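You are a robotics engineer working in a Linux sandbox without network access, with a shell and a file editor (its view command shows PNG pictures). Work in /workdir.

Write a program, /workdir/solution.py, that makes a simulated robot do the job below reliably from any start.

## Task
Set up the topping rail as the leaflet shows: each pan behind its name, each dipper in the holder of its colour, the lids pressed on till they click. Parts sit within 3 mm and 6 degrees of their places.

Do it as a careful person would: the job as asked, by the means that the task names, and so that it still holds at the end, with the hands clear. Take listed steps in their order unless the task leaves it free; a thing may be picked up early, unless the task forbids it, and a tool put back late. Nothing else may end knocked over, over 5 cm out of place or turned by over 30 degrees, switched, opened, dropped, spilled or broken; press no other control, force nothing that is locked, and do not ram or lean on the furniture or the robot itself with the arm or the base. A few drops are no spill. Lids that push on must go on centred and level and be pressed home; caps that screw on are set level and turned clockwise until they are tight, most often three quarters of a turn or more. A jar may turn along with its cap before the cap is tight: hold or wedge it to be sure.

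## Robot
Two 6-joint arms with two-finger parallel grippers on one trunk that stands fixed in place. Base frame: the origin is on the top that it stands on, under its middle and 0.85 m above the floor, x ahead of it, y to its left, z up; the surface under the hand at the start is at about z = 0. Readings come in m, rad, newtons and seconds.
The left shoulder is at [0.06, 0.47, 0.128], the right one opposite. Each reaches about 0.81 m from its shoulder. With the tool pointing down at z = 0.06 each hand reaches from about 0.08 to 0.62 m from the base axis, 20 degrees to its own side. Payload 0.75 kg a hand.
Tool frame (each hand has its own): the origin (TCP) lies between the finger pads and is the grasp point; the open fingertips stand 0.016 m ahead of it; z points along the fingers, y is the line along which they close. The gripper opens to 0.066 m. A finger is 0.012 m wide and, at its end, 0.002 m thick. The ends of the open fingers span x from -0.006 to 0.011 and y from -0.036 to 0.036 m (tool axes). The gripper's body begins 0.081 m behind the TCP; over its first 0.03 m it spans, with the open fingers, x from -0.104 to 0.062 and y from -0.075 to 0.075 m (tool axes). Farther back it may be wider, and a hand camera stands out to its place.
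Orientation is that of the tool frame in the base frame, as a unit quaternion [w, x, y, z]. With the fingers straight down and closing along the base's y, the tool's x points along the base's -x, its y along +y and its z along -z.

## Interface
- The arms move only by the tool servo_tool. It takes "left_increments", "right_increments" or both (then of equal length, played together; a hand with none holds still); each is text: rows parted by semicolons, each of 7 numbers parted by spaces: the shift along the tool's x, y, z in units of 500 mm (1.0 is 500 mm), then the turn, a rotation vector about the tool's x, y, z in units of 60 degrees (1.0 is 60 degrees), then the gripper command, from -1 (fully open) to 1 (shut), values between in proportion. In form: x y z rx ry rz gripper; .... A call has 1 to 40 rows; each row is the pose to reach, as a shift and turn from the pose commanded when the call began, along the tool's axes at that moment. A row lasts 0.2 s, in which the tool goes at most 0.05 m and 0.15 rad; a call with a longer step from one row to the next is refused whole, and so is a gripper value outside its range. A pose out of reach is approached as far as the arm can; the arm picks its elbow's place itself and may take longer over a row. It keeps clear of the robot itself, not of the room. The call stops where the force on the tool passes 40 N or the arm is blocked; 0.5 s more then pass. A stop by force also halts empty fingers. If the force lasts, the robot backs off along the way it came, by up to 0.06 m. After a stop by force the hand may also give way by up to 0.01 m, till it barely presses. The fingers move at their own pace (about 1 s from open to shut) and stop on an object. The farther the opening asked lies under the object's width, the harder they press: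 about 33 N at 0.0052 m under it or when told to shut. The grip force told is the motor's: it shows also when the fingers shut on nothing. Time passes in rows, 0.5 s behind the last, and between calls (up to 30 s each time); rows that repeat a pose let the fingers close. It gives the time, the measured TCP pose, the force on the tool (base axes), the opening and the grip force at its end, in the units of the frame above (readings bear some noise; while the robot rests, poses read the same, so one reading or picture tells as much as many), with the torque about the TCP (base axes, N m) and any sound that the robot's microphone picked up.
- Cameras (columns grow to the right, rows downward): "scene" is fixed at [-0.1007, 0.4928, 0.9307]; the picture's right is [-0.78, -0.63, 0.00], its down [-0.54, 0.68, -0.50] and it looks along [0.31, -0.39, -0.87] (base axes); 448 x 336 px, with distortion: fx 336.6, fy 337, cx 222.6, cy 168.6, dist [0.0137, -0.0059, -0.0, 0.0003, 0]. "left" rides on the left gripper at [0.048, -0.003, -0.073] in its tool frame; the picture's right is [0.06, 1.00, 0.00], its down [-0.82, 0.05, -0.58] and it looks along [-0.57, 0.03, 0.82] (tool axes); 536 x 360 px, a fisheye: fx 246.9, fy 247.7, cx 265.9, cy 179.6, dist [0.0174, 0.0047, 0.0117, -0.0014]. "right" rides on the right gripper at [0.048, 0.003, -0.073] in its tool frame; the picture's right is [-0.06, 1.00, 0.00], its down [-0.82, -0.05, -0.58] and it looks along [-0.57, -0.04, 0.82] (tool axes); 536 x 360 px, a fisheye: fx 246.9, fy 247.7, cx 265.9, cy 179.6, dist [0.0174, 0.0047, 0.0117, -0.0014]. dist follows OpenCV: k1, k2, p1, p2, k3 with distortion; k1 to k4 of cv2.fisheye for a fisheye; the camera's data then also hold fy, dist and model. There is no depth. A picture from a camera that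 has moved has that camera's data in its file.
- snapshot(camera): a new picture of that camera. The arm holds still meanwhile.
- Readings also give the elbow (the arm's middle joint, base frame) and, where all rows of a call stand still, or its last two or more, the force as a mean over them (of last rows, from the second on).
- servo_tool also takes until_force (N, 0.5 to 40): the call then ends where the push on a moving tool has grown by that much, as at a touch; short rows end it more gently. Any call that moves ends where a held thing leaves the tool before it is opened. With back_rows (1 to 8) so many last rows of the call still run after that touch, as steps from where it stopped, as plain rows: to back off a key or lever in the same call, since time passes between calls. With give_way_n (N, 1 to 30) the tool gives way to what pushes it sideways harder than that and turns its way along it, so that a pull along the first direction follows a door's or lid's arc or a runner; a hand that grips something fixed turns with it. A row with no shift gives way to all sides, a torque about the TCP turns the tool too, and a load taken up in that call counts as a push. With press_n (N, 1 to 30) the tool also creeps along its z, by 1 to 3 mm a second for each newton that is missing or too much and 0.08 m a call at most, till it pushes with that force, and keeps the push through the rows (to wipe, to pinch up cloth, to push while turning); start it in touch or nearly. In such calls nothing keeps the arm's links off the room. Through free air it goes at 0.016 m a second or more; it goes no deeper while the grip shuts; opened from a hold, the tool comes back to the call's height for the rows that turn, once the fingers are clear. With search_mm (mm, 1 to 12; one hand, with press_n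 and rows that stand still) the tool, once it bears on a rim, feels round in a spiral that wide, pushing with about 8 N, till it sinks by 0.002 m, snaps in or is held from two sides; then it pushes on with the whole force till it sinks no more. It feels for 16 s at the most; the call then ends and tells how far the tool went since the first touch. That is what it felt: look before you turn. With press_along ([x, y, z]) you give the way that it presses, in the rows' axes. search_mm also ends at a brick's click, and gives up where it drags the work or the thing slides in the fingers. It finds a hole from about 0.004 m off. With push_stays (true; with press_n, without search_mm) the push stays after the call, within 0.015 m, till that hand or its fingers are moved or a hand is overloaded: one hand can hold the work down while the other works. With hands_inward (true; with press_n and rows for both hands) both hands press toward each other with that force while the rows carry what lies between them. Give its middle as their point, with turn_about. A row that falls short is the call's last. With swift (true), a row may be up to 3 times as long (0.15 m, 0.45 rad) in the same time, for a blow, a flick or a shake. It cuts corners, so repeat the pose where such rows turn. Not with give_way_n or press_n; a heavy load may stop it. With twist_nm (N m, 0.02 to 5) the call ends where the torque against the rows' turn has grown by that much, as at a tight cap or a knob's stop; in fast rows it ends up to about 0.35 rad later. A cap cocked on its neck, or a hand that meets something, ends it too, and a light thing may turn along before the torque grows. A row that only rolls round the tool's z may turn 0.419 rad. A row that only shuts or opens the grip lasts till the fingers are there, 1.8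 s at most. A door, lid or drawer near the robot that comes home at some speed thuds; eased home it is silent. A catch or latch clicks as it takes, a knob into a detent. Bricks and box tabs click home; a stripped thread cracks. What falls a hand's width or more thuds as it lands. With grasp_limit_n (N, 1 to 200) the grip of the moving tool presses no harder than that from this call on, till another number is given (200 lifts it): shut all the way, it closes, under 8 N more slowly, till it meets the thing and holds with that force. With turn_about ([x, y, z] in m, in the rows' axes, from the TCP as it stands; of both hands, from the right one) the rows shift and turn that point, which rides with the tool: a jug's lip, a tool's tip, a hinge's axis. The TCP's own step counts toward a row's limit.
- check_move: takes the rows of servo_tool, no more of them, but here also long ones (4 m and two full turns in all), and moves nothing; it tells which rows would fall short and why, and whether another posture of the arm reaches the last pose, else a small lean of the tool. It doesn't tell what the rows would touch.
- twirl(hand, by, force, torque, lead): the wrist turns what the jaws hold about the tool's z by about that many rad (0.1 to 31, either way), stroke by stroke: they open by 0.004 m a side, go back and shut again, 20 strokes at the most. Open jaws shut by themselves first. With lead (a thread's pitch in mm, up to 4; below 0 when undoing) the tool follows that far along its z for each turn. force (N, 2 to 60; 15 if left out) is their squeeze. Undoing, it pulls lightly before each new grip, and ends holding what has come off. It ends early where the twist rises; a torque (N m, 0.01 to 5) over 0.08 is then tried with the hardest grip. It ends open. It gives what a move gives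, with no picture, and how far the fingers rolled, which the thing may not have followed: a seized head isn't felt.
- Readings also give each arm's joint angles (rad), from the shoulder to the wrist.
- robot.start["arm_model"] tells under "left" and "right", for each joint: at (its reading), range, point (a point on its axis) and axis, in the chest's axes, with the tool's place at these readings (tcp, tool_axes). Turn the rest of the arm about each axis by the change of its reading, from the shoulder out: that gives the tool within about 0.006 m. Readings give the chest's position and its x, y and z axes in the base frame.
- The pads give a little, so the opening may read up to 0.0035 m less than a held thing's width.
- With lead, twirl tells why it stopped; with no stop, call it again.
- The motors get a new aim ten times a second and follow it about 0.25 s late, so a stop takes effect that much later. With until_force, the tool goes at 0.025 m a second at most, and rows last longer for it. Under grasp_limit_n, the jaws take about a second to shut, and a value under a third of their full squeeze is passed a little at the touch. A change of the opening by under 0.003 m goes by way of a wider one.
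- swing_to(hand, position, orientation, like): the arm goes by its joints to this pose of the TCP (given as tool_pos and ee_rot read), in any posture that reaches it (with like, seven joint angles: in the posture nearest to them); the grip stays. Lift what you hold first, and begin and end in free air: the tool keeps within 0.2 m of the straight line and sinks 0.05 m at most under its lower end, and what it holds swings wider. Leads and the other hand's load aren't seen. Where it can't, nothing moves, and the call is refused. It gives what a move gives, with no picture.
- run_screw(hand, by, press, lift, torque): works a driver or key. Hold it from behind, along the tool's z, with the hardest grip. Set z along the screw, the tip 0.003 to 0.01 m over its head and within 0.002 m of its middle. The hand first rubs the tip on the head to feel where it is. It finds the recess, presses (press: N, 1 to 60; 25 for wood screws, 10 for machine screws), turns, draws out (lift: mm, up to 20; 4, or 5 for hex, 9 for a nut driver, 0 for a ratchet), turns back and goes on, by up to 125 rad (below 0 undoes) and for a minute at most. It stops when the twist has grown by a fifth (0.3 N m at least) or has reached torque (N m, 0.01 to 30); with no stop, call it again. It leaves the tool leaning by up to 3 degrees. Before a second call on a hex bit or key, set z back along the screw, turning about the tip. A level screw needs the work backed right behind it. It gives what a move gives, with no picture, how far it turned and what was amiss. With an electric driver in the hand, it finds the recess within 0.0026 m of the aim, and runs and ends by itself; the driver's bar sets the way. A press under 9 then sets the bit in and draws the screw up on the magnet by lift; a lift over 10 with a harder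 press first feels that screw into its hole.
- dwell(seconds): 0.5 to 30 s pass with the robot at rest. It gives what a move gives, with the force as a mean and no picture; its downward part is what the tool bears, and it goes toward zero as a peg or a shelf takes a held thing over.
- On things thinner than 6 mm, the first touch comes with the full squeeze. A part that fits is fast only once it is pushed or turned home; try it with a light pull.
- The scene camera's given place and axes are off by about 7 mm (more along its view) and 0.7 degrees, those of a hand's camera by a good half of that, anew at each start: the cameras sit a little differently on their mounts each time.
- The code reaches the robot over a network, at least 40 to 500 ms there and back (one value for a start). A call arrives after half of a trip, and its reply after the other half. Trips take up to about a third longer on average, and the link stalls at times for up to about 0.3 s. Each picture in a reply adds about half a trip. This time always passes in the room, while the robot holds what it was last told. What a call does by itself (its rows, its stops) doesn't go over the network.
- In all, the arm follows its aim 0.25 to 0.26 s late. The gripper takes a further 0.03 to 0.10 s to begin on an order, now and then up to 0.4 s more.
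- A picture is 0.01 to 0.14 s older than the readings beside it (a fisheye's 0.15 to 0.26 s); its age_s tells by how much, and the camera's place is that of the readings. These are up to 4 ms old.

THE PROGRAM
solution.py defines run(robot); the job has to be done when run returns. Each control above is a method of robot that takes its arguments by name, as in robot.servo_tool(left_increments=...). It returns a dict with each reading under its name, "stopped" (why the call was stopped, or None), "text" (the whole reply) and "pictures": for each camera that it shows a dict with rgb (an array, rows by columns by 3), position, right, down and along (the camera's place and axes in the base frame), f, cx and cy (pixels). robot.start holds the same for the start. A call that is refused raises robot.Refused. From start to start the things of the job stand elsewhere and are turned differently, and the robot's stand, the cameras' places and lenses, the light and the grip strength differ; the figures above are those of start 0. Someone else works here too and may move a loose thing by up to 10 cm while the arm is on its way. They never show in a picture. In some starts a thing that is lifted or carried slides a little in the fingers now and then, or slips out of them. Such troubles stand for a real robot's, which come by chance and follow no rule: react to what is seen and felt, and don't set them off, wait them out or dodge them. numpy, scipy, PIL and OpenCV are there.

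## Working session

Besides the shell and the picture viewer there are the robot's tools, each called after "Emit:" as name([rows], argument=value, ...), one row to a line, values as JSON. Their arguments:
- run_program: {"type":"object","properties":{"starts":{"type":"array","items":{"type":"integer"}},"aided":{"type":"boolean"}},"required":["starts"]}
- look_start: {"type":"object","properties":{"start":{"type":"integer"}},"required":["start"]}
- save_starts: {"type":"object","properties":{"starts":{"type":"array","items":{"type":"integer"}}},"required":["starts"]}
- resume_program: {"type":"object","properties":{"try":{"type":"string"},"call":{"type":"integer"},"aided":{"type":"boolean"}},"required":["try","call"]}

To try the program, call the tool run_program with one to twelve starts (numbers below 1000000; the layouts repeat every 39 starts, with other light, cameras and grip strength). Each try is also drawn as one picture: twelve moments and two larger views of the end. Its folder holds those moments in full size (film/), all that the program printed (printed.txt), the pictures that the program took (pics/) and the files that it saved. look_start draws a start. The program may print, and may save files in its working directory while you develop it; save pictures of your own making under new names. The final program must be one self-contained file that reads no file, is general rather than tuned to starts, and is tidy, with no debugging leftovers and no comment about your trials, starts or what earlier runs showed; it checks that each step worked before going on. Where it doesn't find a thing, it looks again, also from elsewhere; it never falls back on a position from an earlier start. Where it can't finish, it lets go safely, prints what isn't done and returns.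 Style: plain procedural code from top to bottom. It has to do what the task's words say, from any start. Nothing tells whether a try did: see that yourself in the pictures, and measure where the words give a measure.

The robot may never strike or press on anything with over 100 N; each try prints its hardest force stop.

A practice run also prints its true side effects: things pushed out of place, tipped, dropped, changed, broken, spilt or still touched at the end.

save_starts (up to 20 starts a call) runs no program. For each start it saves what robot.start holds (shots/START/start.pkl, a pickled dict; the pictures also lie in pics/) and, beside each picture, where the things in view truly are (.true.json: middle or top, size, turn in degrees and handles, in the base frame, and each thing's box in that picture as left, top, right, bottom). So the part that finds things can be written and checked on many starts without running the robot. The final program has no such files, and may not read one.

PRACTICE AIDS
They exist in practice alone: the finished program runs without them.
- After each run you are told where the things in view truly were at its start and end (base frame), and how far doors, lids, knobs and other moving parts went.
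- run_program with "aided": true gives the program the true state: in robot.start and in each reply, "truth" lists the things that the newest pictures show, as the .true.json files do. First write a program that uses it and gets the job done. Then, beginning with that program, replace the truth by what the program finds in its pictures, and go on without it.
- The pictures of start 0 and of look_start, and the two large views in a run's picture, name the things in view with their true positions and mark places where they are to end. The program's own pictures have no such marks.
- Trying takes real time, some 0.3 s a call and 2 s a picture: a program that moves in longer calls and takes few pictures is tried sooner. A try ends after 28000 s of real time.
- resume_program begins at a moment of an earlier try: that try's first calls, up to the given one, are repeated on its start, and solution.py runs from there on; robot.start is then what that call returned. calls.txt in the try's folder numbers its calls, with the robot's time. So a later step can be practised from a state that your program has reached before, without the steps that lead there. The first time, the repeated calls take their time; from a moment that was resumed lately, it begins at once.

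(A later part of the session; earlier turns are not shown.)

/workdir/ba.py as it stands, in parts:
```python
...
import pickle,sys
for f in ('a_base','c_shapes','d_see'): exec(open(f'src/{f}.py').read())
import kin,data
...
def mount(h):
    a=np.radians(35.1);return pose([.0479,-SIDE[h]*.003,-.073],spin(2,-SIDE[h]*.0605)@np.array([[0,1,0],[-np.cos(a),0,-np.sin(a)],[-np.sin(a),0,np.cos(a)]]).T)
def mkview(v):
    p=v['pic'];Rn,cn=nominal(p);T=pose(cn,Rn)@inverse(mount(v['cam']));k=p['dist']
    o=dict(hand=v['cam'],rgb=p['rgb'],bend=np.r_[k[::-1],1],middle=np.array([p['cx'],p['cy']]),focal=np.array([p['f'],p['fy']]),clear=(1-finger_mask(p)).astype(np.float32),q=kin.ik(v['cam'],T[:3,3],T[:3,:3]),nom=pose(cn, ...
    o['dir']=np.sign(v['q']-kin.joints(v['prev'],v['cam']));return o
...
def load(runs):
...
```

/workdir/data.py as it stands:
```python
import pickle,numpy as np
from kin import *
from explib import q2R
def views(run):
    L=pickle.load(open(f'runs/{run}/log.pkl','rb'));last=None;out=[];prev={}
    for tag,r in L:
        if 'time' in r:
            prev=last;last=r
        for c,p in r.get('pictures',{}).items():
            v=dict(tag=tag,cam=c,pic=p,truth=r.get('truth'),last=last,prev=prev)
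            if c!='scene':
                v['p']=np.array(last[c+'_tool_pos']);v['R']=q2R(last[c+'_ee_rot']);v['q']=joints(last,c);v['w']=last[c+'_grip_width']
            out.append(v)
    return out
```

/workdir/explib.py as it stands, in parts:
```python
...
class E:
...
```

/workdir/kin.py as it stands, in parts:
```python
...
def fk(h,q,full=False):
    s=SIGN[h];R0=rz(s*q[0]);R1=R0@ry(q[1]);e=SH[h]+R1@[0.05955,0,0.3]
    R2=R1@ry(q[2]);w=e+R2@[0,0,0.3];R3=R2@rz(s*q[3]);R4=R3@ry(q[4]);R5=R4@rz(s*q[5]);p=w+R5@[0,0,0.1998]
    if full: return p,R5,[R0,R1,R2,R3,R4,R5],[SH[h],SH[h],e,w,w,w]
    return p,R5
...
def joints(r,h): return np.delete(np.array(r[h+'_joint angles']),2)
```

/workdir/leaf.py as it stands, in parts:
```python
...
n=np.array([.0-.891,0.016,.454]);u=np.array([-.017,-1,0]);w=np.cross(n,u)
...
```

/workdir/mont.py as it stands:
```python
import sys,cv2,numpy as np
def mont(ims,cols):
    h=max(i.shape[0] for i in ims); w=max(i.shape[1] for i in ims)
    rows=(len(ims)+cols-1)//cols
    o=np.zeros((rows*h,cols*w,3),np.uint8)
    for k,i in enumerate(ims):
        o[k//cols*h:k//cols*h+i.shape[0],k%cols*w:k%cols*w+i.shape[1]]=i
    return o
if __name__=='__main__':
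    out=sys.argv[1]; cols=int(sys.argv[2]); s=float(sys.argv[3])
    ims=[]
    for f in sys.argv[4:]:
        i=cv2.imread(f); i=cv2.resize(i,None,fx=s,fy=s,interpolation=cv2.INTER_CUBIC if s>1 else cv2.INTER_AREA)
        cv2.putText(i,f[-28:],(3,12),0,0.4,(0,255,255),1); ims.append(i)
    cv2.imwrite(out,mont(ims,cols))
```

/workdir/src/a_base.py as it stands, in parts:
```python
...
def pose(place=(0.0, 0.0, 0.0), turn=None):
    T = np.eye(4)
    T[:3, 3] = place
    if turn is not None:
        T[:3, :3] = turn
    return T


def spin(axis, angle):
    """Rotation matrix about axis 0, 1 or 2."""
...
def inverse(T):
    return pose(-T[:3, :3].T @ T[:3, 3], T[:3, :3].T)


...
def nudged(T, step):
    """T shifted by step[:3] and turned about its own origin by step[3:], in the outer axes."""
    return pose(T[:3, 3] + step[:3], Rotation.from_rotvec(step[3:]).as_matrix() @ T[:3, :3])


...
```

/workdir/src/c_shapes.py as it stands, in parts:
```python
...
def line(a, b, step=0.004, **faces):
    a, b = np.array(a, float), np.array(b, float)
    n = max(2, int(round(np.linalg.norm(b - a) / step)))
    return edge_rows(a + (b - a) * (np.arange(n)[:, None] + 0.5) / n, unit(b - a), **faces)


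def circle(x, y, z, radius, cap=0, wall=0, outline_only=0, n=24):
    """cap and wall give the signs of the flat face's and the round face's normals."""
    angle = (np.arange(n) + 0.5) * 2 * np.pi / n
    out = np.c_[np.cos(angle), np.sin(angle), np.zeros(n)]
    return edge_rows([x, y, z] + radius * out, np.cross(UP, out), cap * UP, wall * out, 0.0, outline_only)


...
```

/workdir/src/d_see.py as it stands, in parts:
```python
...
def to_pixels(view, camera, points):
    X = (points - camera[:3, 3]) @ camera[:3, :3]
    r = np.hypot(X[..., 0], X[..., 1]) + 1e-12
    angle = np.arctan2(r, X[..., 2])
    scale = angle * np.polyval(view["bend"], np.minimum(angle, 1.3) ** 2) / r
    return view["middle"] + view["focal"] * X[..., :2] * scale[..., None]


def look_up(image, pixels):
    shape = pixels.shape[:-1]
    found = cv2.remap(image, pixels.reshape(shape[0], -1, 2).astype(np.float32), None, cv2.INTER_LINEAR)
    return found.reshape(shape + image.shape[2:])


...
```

```bash
cd /workdir && cat > t.py <<'EOF'
import data,numpy as np
for r in ['007_start%d'%s for s in (40,41,42,46,58,60,67,74)]+['005_start0','005_start13','006_start0']:
    T={}
    for v in data.views(r):
        for t in v['truth'] or []:
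            if 'leaflet' in t['name'] or 'pitcher' in t['name'] or t['name']=='topping rail': T[t['name']]=t
    print(r,[(n[-8:],t['centre'],t['yaw']) for n,t in T.items()])
print(T)
EOF
python3 t.py; cat leaf.py | head -30; python3 mont.py v/a.png 4 0.9 $(for s in 58 60; do ls runs/007_start$s/pics/*_left.png | sed -n '2,3p'; ls runs/007_start$s/pics/*_right.png | sed -n '2,5p'; done)
```

```text
007_start40 [('ing rail', [0.326, 0.023, 0.043], 177.0), (' leaflet', [0.616, 0.038, 0.133], -93.0), ('cher lid', [0.566, 0.538, 0.288], -111.0), (' pitcher', [0.549, 0.544, 0.15], -111.0)]
007_start41 [('ing rail', [0.35, 0.044, 0.043], -90.0), (' leaflet', [0.646, 0.066, 0.133], -88.0), (' pitcher', [0.599, 0.594, 0.15], -111.0)]
007_start42 [('ing rail', [0.294, -0.111, 0.043], 90.0), ('cher lid', [0.566, 0.438, 0.288], -111.0), (' pitcher', [0.549, 0.444, 0.15], -111.0), (' leaflet', [0.61, -0.11, 0.133], -93.0)]
007_start46 [('ing rail', [0.3, -0.057, 0.043], -89.0), (' leaflet', [0.661, 0.011, 0.133], -86.0), ('cher lid', [0.616, 0.488, 0.288], -111.0), (' pitcher', [0.599, 0.494, 0.15], -111.0)]
007_start58 [('ing rail', [0.324, 0.013, 0.043], 178.0), (' leaflet', [0.666, 0.069, 0.133], -92.0), (' pitcher', [0.599, 0.594, 0.15], -111.0)]
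007_start60 [('ing rail', [0.325, 0.048, 0.043], -92.0), (' leaflet', [0.655, 0.036, 0.133], -95.0), (' pitcher', [0.599, 0.594, 0.15], -111.0)]
007_start67 [('ing rail', [0.266, -0.049, 0.043], -21.0), (' leaflet', [0.605, -0.058, 0.133], -93.0), ('cher lid', [0.566, 0.488, 0.288], -111.0), (' pitcher', [0.549, 0.494, 0.15], -111.0)]
007_start74 [('ing rail', [0.343, 0.032, 0.043], -87.0), (' leaflet', [0.649, 0.108, 0.133], -89.0), (' pitcher', [0.599, 0.594, 0.15], -111.0)]
005_start0 [('ing rail', [0.335, 0.041, 0.043], -90.0), (' leaflet', [0.655, 0.05, 0.133], -91.0), (' pitcher', [0.599, 0.594, 0.15], -111.0), ('cher lid', [0.616, 0.588, 0.288], -111.0)]
005_start13 [('ing rail', [0.334, -0.054, 0.043], -91.0), (' leaflet', [0.66, -0.011, 0.133], -94.0), (' pitcher', [0.599, 0.494, 0.15], -111.0), ('cher lid', [0.616, 0.488, 0.288], -111.0)]
006_start0 [('ing rail', [0.335, 0.041, 0.043], -90.0), (' leaflet', [0.655, 0.05, 0.133], -91.0)]
{'topping rail': {'name': 'topping rail', 'centre': [0.335, 0.041, 0.043], 'size': [0.281, 0.176, 0.085], 'yaw': -90.0, 'tilt': 0, 'foot_top_z': [0.0, 0.085]}, 'topping rail leaflet': {'name': 'topping rail leaflet', 'centre': [0.655, 0.05, 0.133], 'size': [0.42, 0.193, 0.265], 'yaw': -91.0, 'tilt': 0, 'foot_top_z': [0.0, 0.265]}}
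from cal0 import *;from mont import mont
from scipy.optimize import minimize
from scipy.ndimage import map_coordinates
V=views('006_start0')
n=np.array([.0-.891,0.016,.454]);u=np.array([-.017,-1,0]);w=np.cross(n,u)
L,Li,yb,ybi,yf,yfi,H,zl,yl=.1405,.129,.088,.0757,-.0334,-.0213,.085,.022,-.088
def pts(E): return np.vstack([np.array(a)+(np.array(b)-a)*np.linspace(.05,.95,40)[:,None] for a,b in E])
def pr(x,P): q=np.c_[P,np.ones(len(P))]@np.r_[x,1].reshape(3,4).T;return q[:,:2]/q[:,2:]
ims=[]
for i,y0,sh,panel in ((3,.10,(0,0),2),(5,.10,(-1,-1),2),(7,0.0,None,3)):
    im=np.uint8(np.mean([ortho(V[k],np.array([.559+.51*.17,y0,.17]),u,-w,(-.06,.06),(-.045,.045),.00015,0) for k in (i,i+1)],0))
    g=np.log(im.astype(np.float32).max(2)+5);rid=lambda s:cv2.GaussianBlur(g,(0,0),s*2)-cv2.GaussianBlur(g,(0,0),s)
    E=[([-L,yf,H],[L,yf,H]),([-L,yf,H],[-L,yb,H]),([L,yf,H],[L,yb,H]),([-L,yf,H],[-L,yf,zl]),([L,yf,H],[L,yf,zl]),([L,yb,H],[L,yb,0]),([-L,yl,zl],[L,yl,zl]),([-L,yl,0],[L,yl,0]),([-L,yl,zl],[-L,yf,zl]),([L,yl,zl],[L,yf,zl]),([L,yl,0],[L,yb,0]),([-L,yl,0],[-L,yl,zl]),([L,yl,0],[L,yl,zl]),([.11,yb,H],[L,yb,H]),([-L,yf,zl],[L,yf,zl])]
    P=pts(E);x0=np.array([1645,615,-30,380,384,-1062,-1333,357,0,0,0.]);sc=np.array([100,100,100,10,100,100,100,10,.1,.1,.1])
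    score=lambda R,uv:-map_coordinates(R,uv[:,::-1].T,order=1,mode='nearest').mean()*100
    R=rid(4);b=min(((score(R,pr(x0,P)+[a,c]),a,c) for a in range(-80,80,3) for c in range(-60,60,3)));x=x0.copy();x[3]+=b[1];x[7]+=b[2]
    for s in (5,3,2): R=rid(s);x=x+sc*minimize(lambda d:score(R,pr(x+d*sc,P)),np.zeros(11),method='BFGS',options=dict(eps=1e-2)).x
    def pack(c,l,z,y=.0272,h=.027): 
        a,b=c-l,c+l;return [([a,y-h,z],[b,y-h,z]),([a,y+h,z],[b,y+h,z]),([a,y-h,z],[a,y+h,z]),([b,y-h,z],[b,y+h,z]),([a,y-h,z-.022],[b,y-h,z-.022]),([a,y-h,z],[a,y-h,z-.022]),([b,y-h,z],[b,y-h,z-.022])]
    if panel==2:
        f=lambda p:pts(pack(p[0],p[2],p[3])+pack(p[1],p[2],p[3]))
        z=min(np.arange(.08,.15,.001),key=lambda z:score(R,pr(x,f([-.063,.063,.055,z]))))
        p=minimize(lambda p:score(R,pr(x,f(p/1e3))),[-63,63,55,z*1e3],method='Nelder-Mead').x;print(p);Q=f(p/1e3)
    else:
        Q=pts([pack(c,.055,.028)[k] for c in (-.063,.063) for k in (1,2,3)])
    for a in pr(x,np.vstack([P[::3],Q[::3]])): cv2.circle(im,tuple(np.int32(np.round(a))),1,(0,255,0),-1)
    ims.append(im[50:530,50:720])
cv2.imwrite('v/b.png',mont(ims[::2],2))
```

View /workdir/v/a.png

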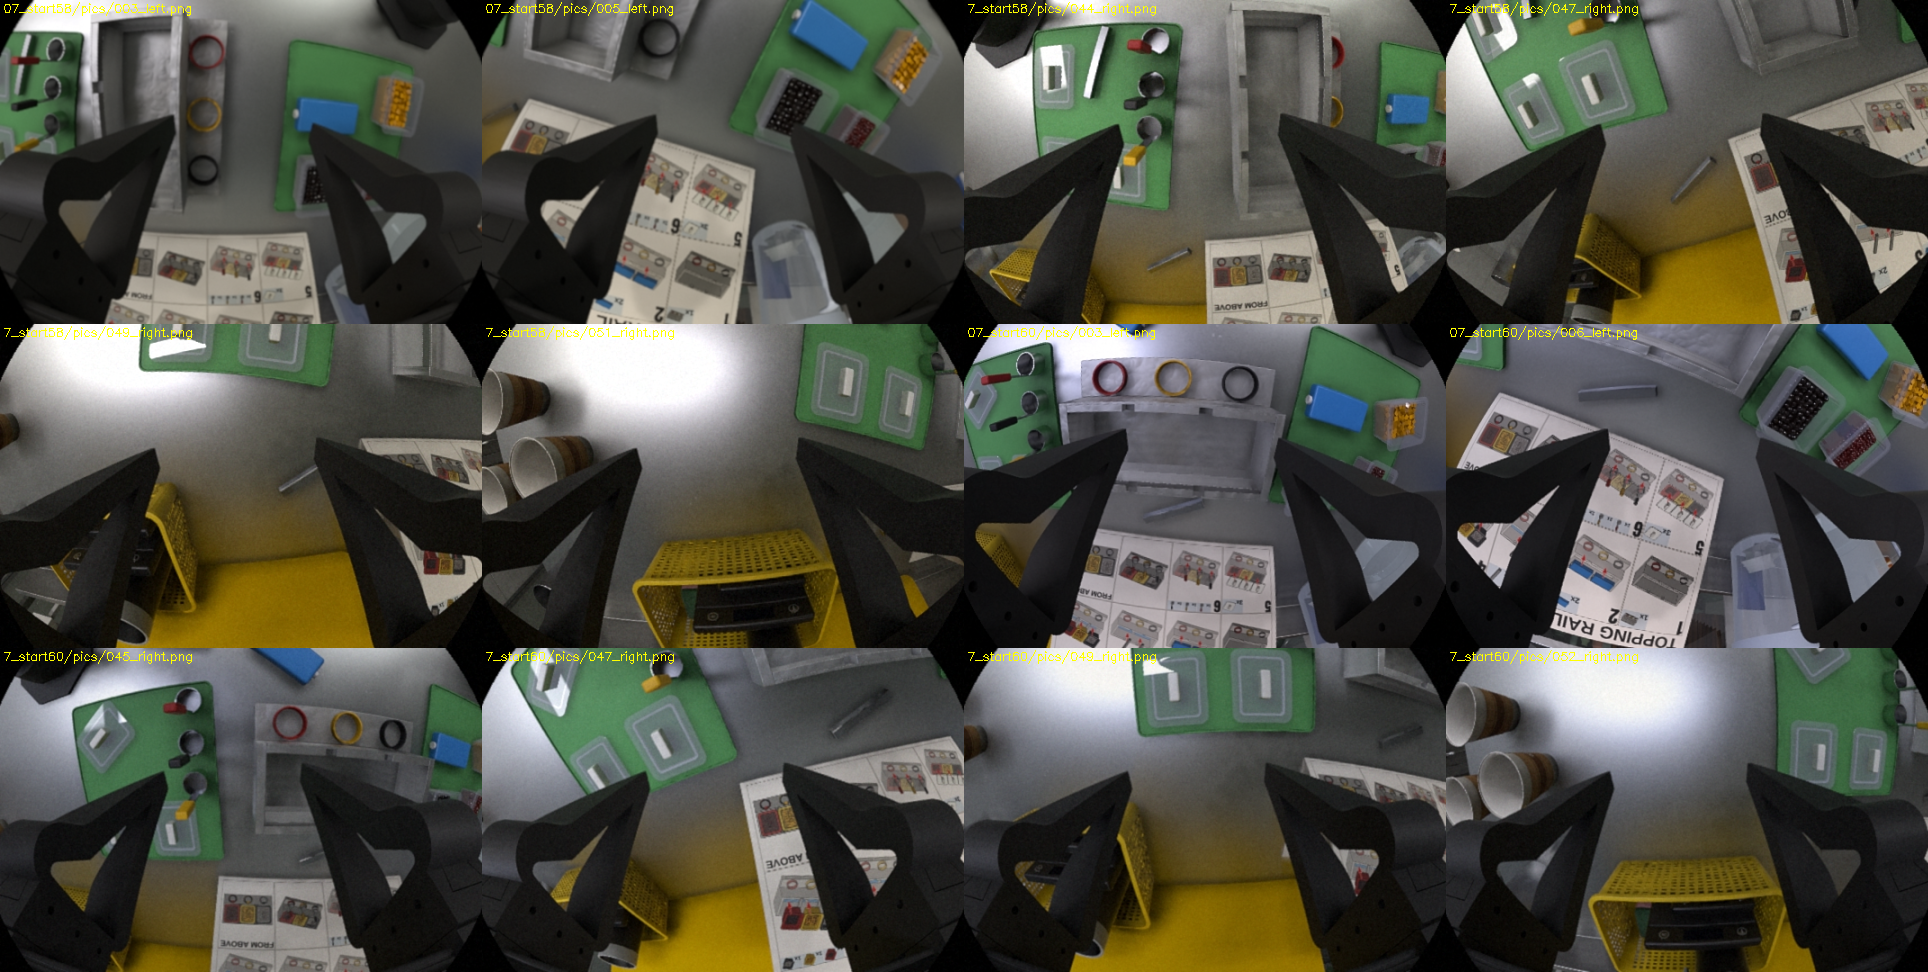

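```bash
cd /workdir && cat > t.py <<'EOF'
from ba import *
D,GEO=pickle.load(open('ba1.pkl','rb'));ims=[]
for s in (42,46,67):
    V,O=D[s];xs=np.arange(.85,-.1,-.002);ys=np.arange(.8,-.9,-.002);P=np.stack(np.broadcast_arrays(xs[:,None],ys[None],0.),-1);acc=0;W=0
    for v in V:
        if v['tag']!='scan': continue
        uv=to_pixels(v,v['cam'],P);w=look_up(v['clear'],uv)*(.3/np.linalg.norm(P-v['cam'][:3,3],axis=-1))**8;acc=acc+look_up(v['rgb'],uv)*w[...,None];W=W+w
    im=np.uint8(np.clip(acc/(W[...,None]+1e-12)*1.3,0,255))[...,::-1].copy()
    for x in np.arange(0,.81,.1): cv2.line(im,(0,int((.85-x)/.002)),(12,int((.85-x)/.002)),(0,0,255));cv2.putText(im,'%.1f'%x,(14,int((.85-x)/.002)),0,.4,(0,0,255))
    for y in np.arange(-.8,.81,.1): cv2.putText(im,'|%.1f'%y,(int((.8-y)/.002),470),0,.4,(0,0,255))
    ims.append(im)
cv2.imwrite('v/a.png',mont(ims,2))
EOF
python3 t.py
```

```text
(no output)
```

View /workdir/v/a.png

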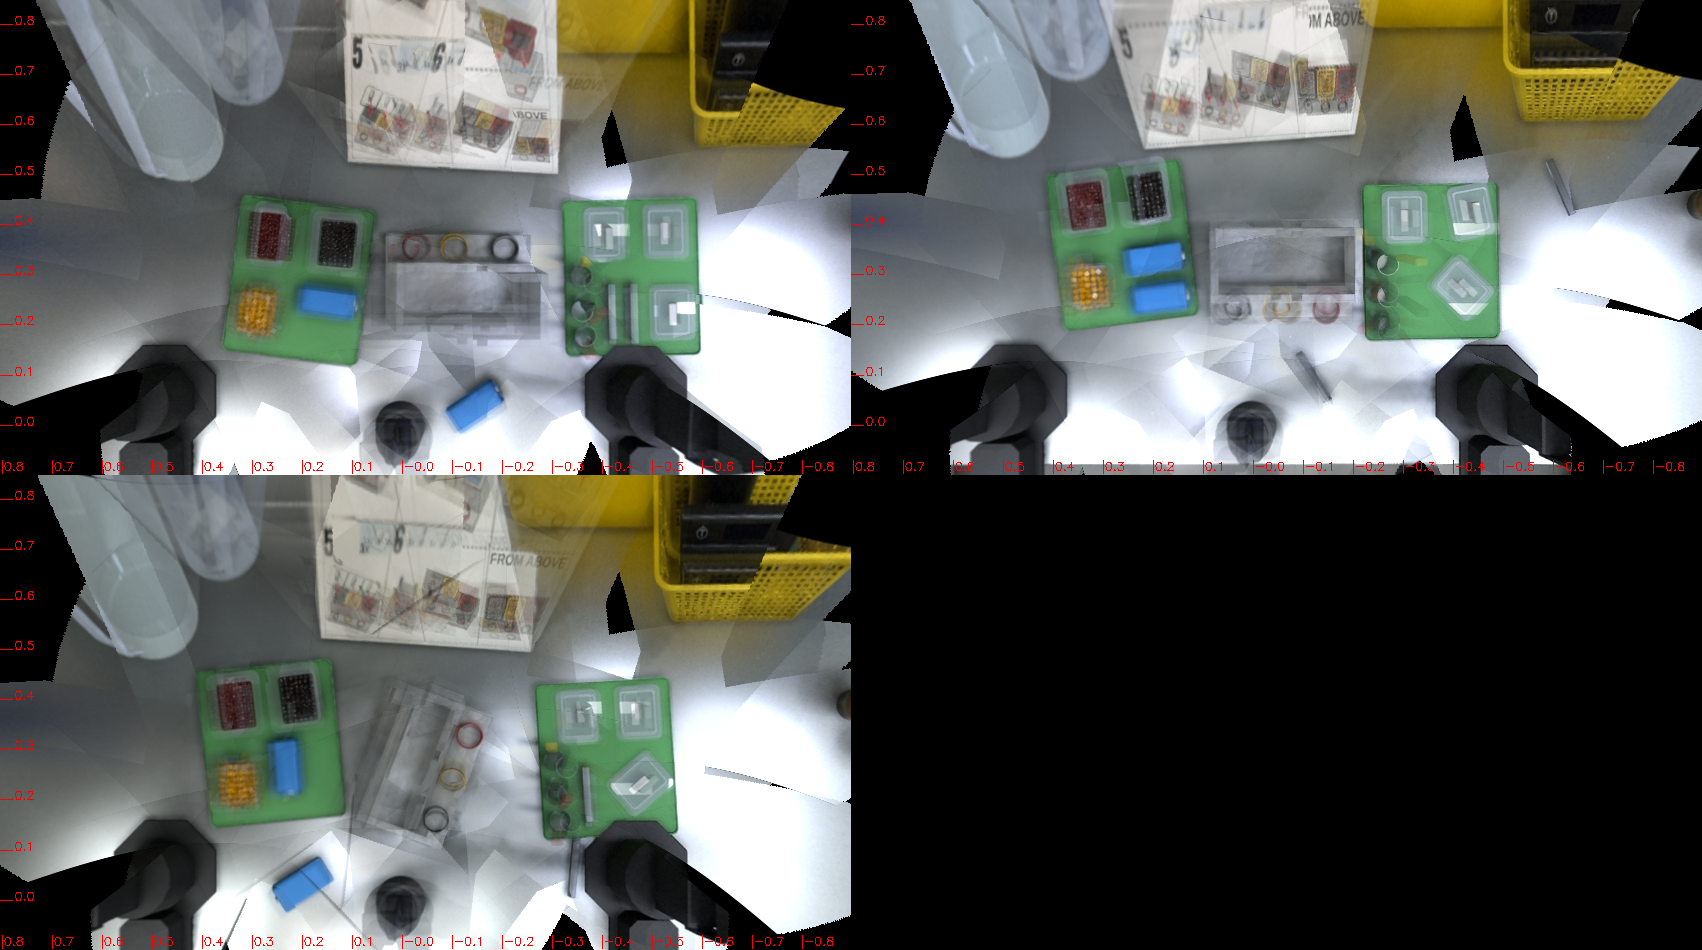

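```bash
cd /workdir && cp -r src src_ba && sed -i "s#src/{f}.py#src_ba/{f}.py#" ba.py
cat > src/b_arm.py <<'EOF'
# ---------------------------------------------------------------- the arms
# An arm's errors are 17 numbers: six joint offsets, the camera's step on its mount (six),
# and the shift (three) and tilt (two) of the arm's foot.

SHOULDER = {hand: np.array([0.06, 0.47 * SIDE[hand], 0.128]) for hand in HANDS}
UPPER_ARM, FOREARM, WRIST_TO_TCP = np.array([0.05955, 0.0, 0.3]), 0.3, 0.1998
JOINT_LOW = np.array([-3.054, -1.815, 0.035, -3.054, -1.832, -3.054])
JOINT_HIGH = np.array([3.054, 1.221, 3.106, 3.054, 2.199, 3.054])
ERROR_SIZES = np.array([15, 6, 5, 50, 40, 40, 4, 3.5, 5, 5, 5, 3, 6, 3, 1, 4, 7]) * 1e-3
MOUNT = {hand: pose((0.0479, -0.003 * SIDE[hand], -0.073),
                    spin(2, -0.0605 * SIDE[hand]) @ spin(1, -0.6126) @ spin(2, np.pi / 2)) for hand in HANDS}


def elbow_and_tool(hand, joints):
    turn = -SIDE[hand]
    upper = spin(2, turn * joints[0]) @ spin(1, joints[1])
    fore = upper @ spin(1, joints[2])
    axes = fore @ spin(2, turn * joints[3]) @ spin(1, joints[4]) @ spin(2, turn * joints[5])
    elbow = SHOULDER[hand] + upper @ UPPER_ARM
    return elbow, pose(elbow + FOREARM * fore[:, 2] + WRIST_TO_TCP * axes[:, 2], axes)


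def tool_at(hand, joints):
    return elbow_and_tool(hand, joints)[1]


def joints_at(hand, T):
    """Elbow-up joint angles for a tool pose; the arm is straight where the pose is out of reach."""
    turn, upper = -SIDE[hand], np.linalg.norm(UPPER_ARM)
    wrist = T[:3, 3] - WRIST_TO_TCP * T[:3, 2] - SHOULDER[hand]
    bend = np.arccos(np.clip((wrist @ wrist - upper ** 2 - FOREARM ** 2) / (2 * upper * FOREARM), -1, 1))
    crank, waist = np.arctan2(UPPER_ARM[0], UPPER_ARM[2]), np.arctan2(wrist[1], wrist[0])
    shoulder = (np.arctan2(np.hypot(*wrist[:2]), wrist[2]) - crank
                - np.arctan2(FOREARM * np.sin(bend), upper + FOREARM * np.cos(bend)))
    M = (spin(2, waist) @ spin(1, shoulder + bend + crank)).T @ T[:3, :3]
    return np.array([turn * waist, shoulder, bend + crank, turn * np.arctan2(M[1, 2], M[0, 2]),
                     np.arccos(np.clip(M[2, 2], -1, 1)), turn * np.arctan2(M[2, 1], -M[2, 0])])


def footing(hand, errors):
    return nudged(pose(SHOULDER[hand]), np.r_[errors[12:], 0]) @ pose(-SHOULDER[hand])


def true_tool(hand, joints, errors):
    return footing(hand, errors) @ tool_at(hand, joints + errors[:6])


def true_mount(hand, errors):
    return nudged(MOUNT[hand], errors[6:12])


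def true_camera(hand, joints, errors):
    return true_tool(hand, joints, errors) @ true_mount(hand, errors)


def motor_joints(hand, T, errors):
    """What the motors have to read for the tool to be truly at T."""
    return joints_at(hand, inverse(footing(hand, errors)) @ T) - errors[:6]


# A finger's cross sections: z, least x, greatest x, inner y and outer y (from the tip's inner face).
FINGER = np.array([[0.016, -0.004, 0.009, 0.0, 0.002], [0.0, -0.011, 0.016, 0.001, 0.008],
                   [-0.02, -0.019, 0.024, 0.002, 0.018], [-0.03, -0.023, 0.029, 0.003, 0.022],
                   [-0.05, -0.03, 0.037, 0.004, 0.026], [-0.075, -0.03, 0.037, 0.004, 0.026]])
FINGERTIP, WIDEST = 0.016, 0.066


def finger_points(opening, side, levels=14):
    z = np.linspace(FINGERTIP, FINGER[-1, 0], levels)
    x0, x1, y0, y1 = (np.interp(-z, -FINGER[:, 0], FINGER[:, k]) for k in (1, 2, 3, 4))
    return np.vstack([np.c_[x, side * (opening / 2 + y), z] for x in (x0, (x0 + x1) / 2, x1) for y in (y0, y1)])


EOF
cat > t.py <<'EOF'
import pickle,kin
import ba,kincal2
from mont import mont
for f in ('a_base','b_arm','c_shapes','d_see'): exec(open(f'src/{f}.py').read())
print(np.abs(MOUNT['left']-ba.mount('left')).max(),np.abs(MOUNT['right']-ba.mount('right')).max())
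q=np.array([.9,.2,1.3,.2,1.6,-2.]);print(joints_at('left',tool_at('left',q)),tool_at('right',q)[:3,3]-kin.fk('right',q)[0])
kincal2.PR.update(bt=[.006,.003,.001],br=[.004,.007,1e-5],off=[.015,.006,.005,.05,.04,.04],mt=[.004,.003,.005],mr=[.005,.005,.003])
xs,X,un=kincal2.fit(['off','mr','mt','bt','br'],[]);ims=[];E={}
for (name,h,W),x in zip(kincal2.G,X):
    P=un(x);M=pose(P['mt'],Rotation.from_rotvec(P['mr']).as_matrix())@MOUNT[h];e=np.r_[P['off'],gap(M,MOUNT[h]),P['bt'],P['br'][:2]];E[name,h]=e
    v=W[0];im=np.uint8(np.clip(np.mean([np.sqrt(w['rgb']/255.)*300 for w in W],0),0,255))[...,::-1];im=cv2.resize(im,None,fx=2,fy=2,interpolation=cv2.INTER_CUBIC)
    for s in (-1,1):
        uv=to_pixels(v,true_mount(h,e),finger_points(.066,s))*2+.5
        cv2.polylines(im,[cv2.convexHull(np.int32(uv))],True,(0,0,255),1)
        for a in uv[::14]: cv2.circle(im,tuple(np.int32(np.round(a))),1,(0,255,0),-1)
    ims.append(im[180:,100:-100])
pickle.dump(E,open('errs.pkl','wb'))
cv2.imwrite('v/a.png',mont([ims[k] for k in (0,1,2,9)],2))
EOF
python3 t.py
```

```text
8.64578834480767e-06 8.64578834480767e-06
[ 0.9  0.2  1.3  0.2  1.6 -2. ] [0. 0. 0.]
['bt', 'br'] [] cost 1875 ev 3970 n 2160 mad [0.37 0.4  0.37 0.08 0.11 0.06]
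     
```

View /workdir/v/a.png

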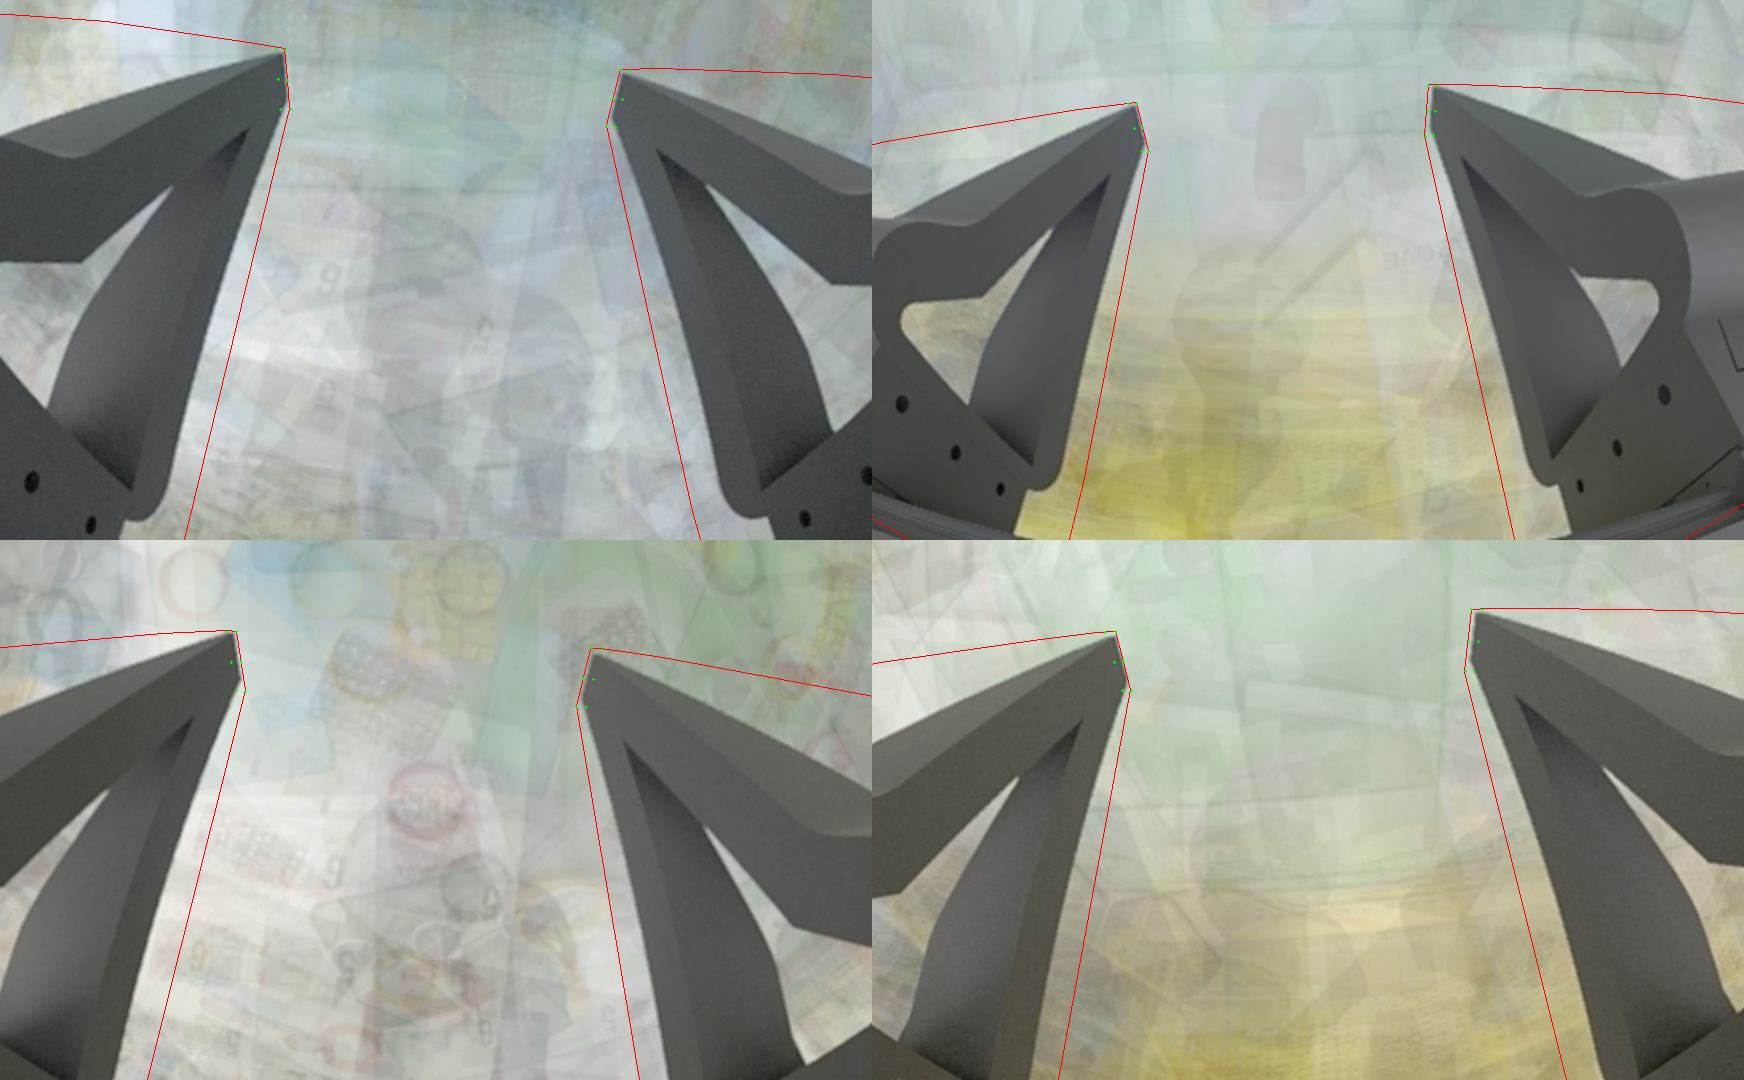

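```bash
cd /workdir && cat > t.py <<'EOF'
import pickle,kin,ba,data
from mont import mont
from scipy.optimize import minimize
for f in ('a_base','b_arm','c_shapes','d_see'): exec(open(f'src/{f}.py').read())
np.set_printoptions(precision=4,suppress=True)
E=pickle.load(open('errs.pkl','rb'));D,_=pickle.load(open('ba1.pkl','rb'))
S=[]
for v in data.views('006_start0')[40:45]:
    o=ba.mkview(v);S.append((o,true_mount('right',E[0,'right']),v['w'],cv2.GaussianBlur(o['rgb'].mean(2),(0,0),1)))
# carve: outline of upper silhouette in finger coordinates
ims=[]
FINGER[:]=[[0.016,-0.0035,0.0085,0,0.002],[0,-0.010,0.0145,0.0015,0.008],[-0.02,-0.018,0.022,0.003,0.018],[-0.03,-0.022,0.026,0.004,0.022],[-0.05,-0.03,0.035,0.006,0.026],[-0.075,-0.03,0.035,0.006,0.026]]
for o,M,w,g in S[::2]+[S[3]]:
    im=cv2.resize(np.uint8(np.sqrt(o['rgb'][...,::-1]/255.)*255),None,fx=2,fy=2,interpolation=cv2.INTER_CUBIC)
    for s in (-1,1):
        P=finger_points(w,s).reshape(6,14,3)
        for k,c in ((0,(0,0,255)),(4,(0,255,0)),(5,(255,255,0)),(3,(0,255,255))):
            uv=np.int32(np.round(to_pixels(o,M,P[k])*2+.5));cv2.polylines(im,[uv],False,c,1)
            for a in uv: cv2.circle(im,tuple(a),2,c,-1)
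    ims.append(im[200:,:900])
cv2.imwrite('v/a.png',mont(ims,2))
EOF
python3 t.py
```

```text
(no output)
```

View /workdir/v/a.png

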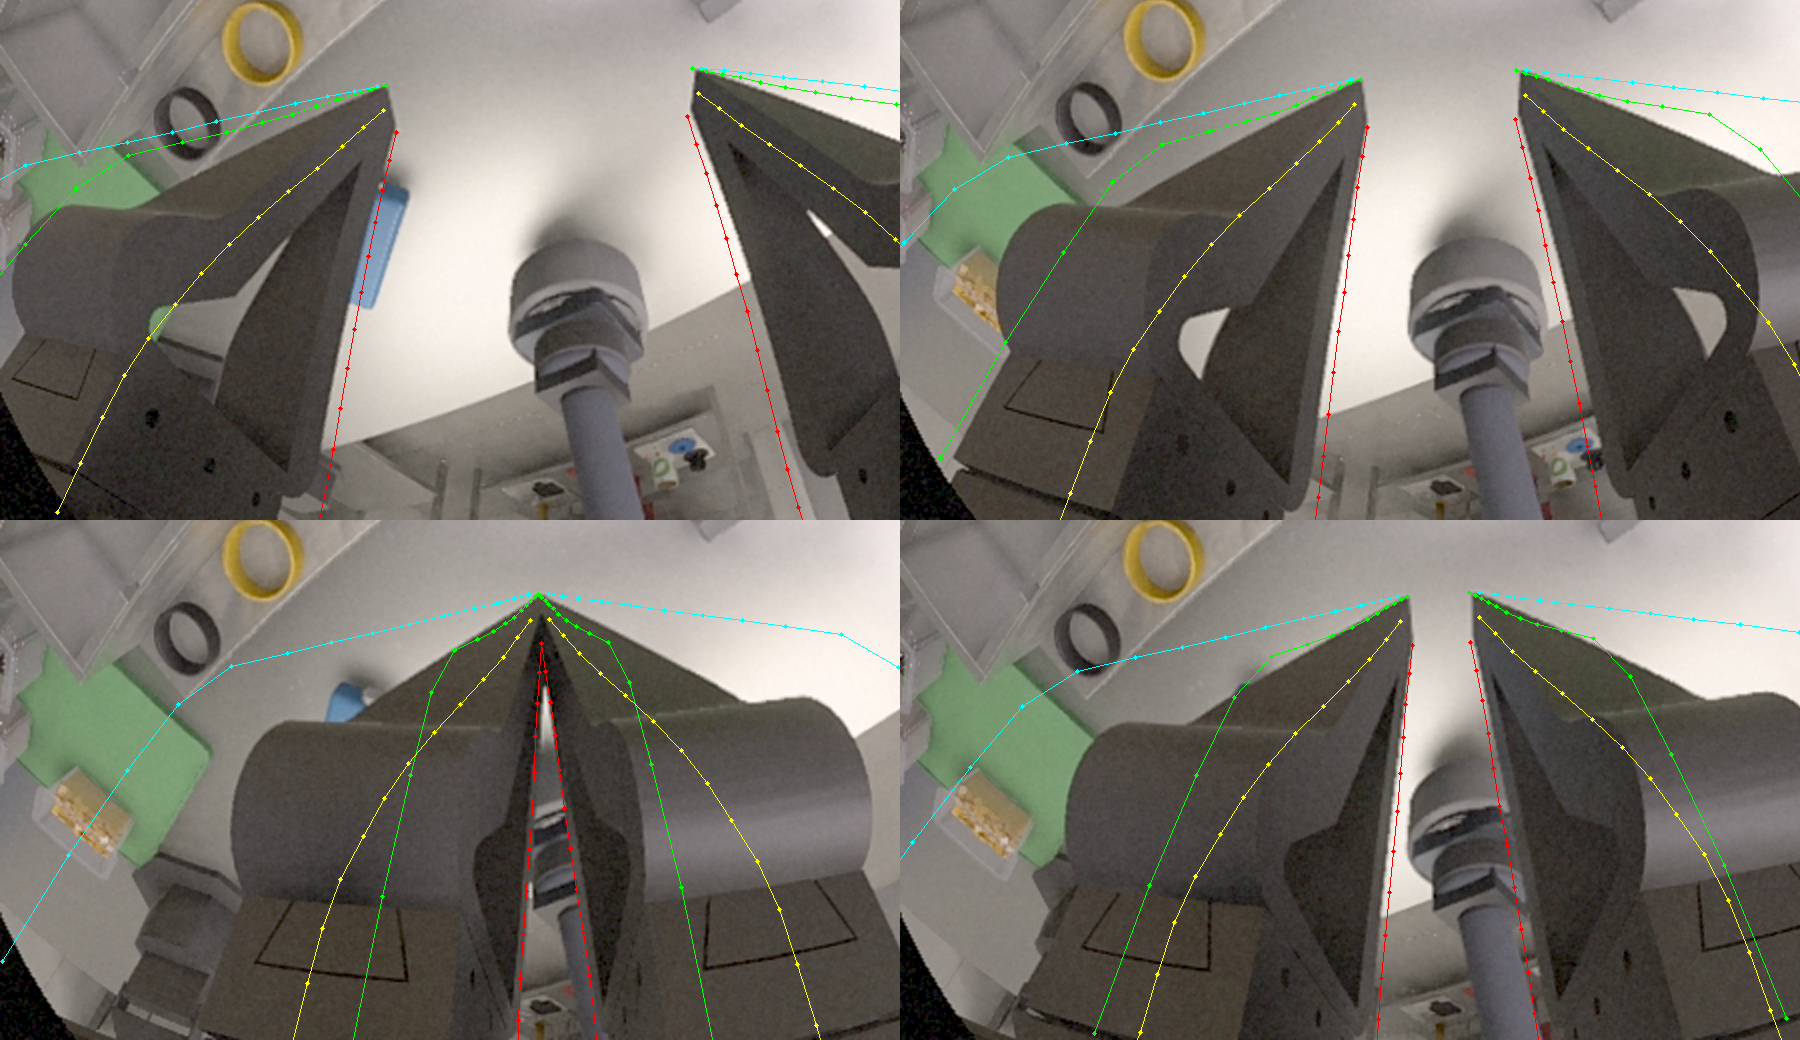

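```bash
cd /workdir && sed -i 's/^FINGER\[:\]=.*/FINGER[:]=[[0.016,-0.0035,0.0085,0,0.002],[0,-0.009,0.012,0.001,0.008],[-0.02,-0.016,0.016,0.002,0.018],[-0.03,-0.02,0.019,0.003,0.022],[-0.05,-0.028,0.029,0.005,0.026],[-0.075,-0.028,0.029,0.005,0.026]]/; s/ims.append(im\[200:,:900\])/ims.append(im[220:600,:800])/' t.py && python3 t.py
```

```text
(no output)
```

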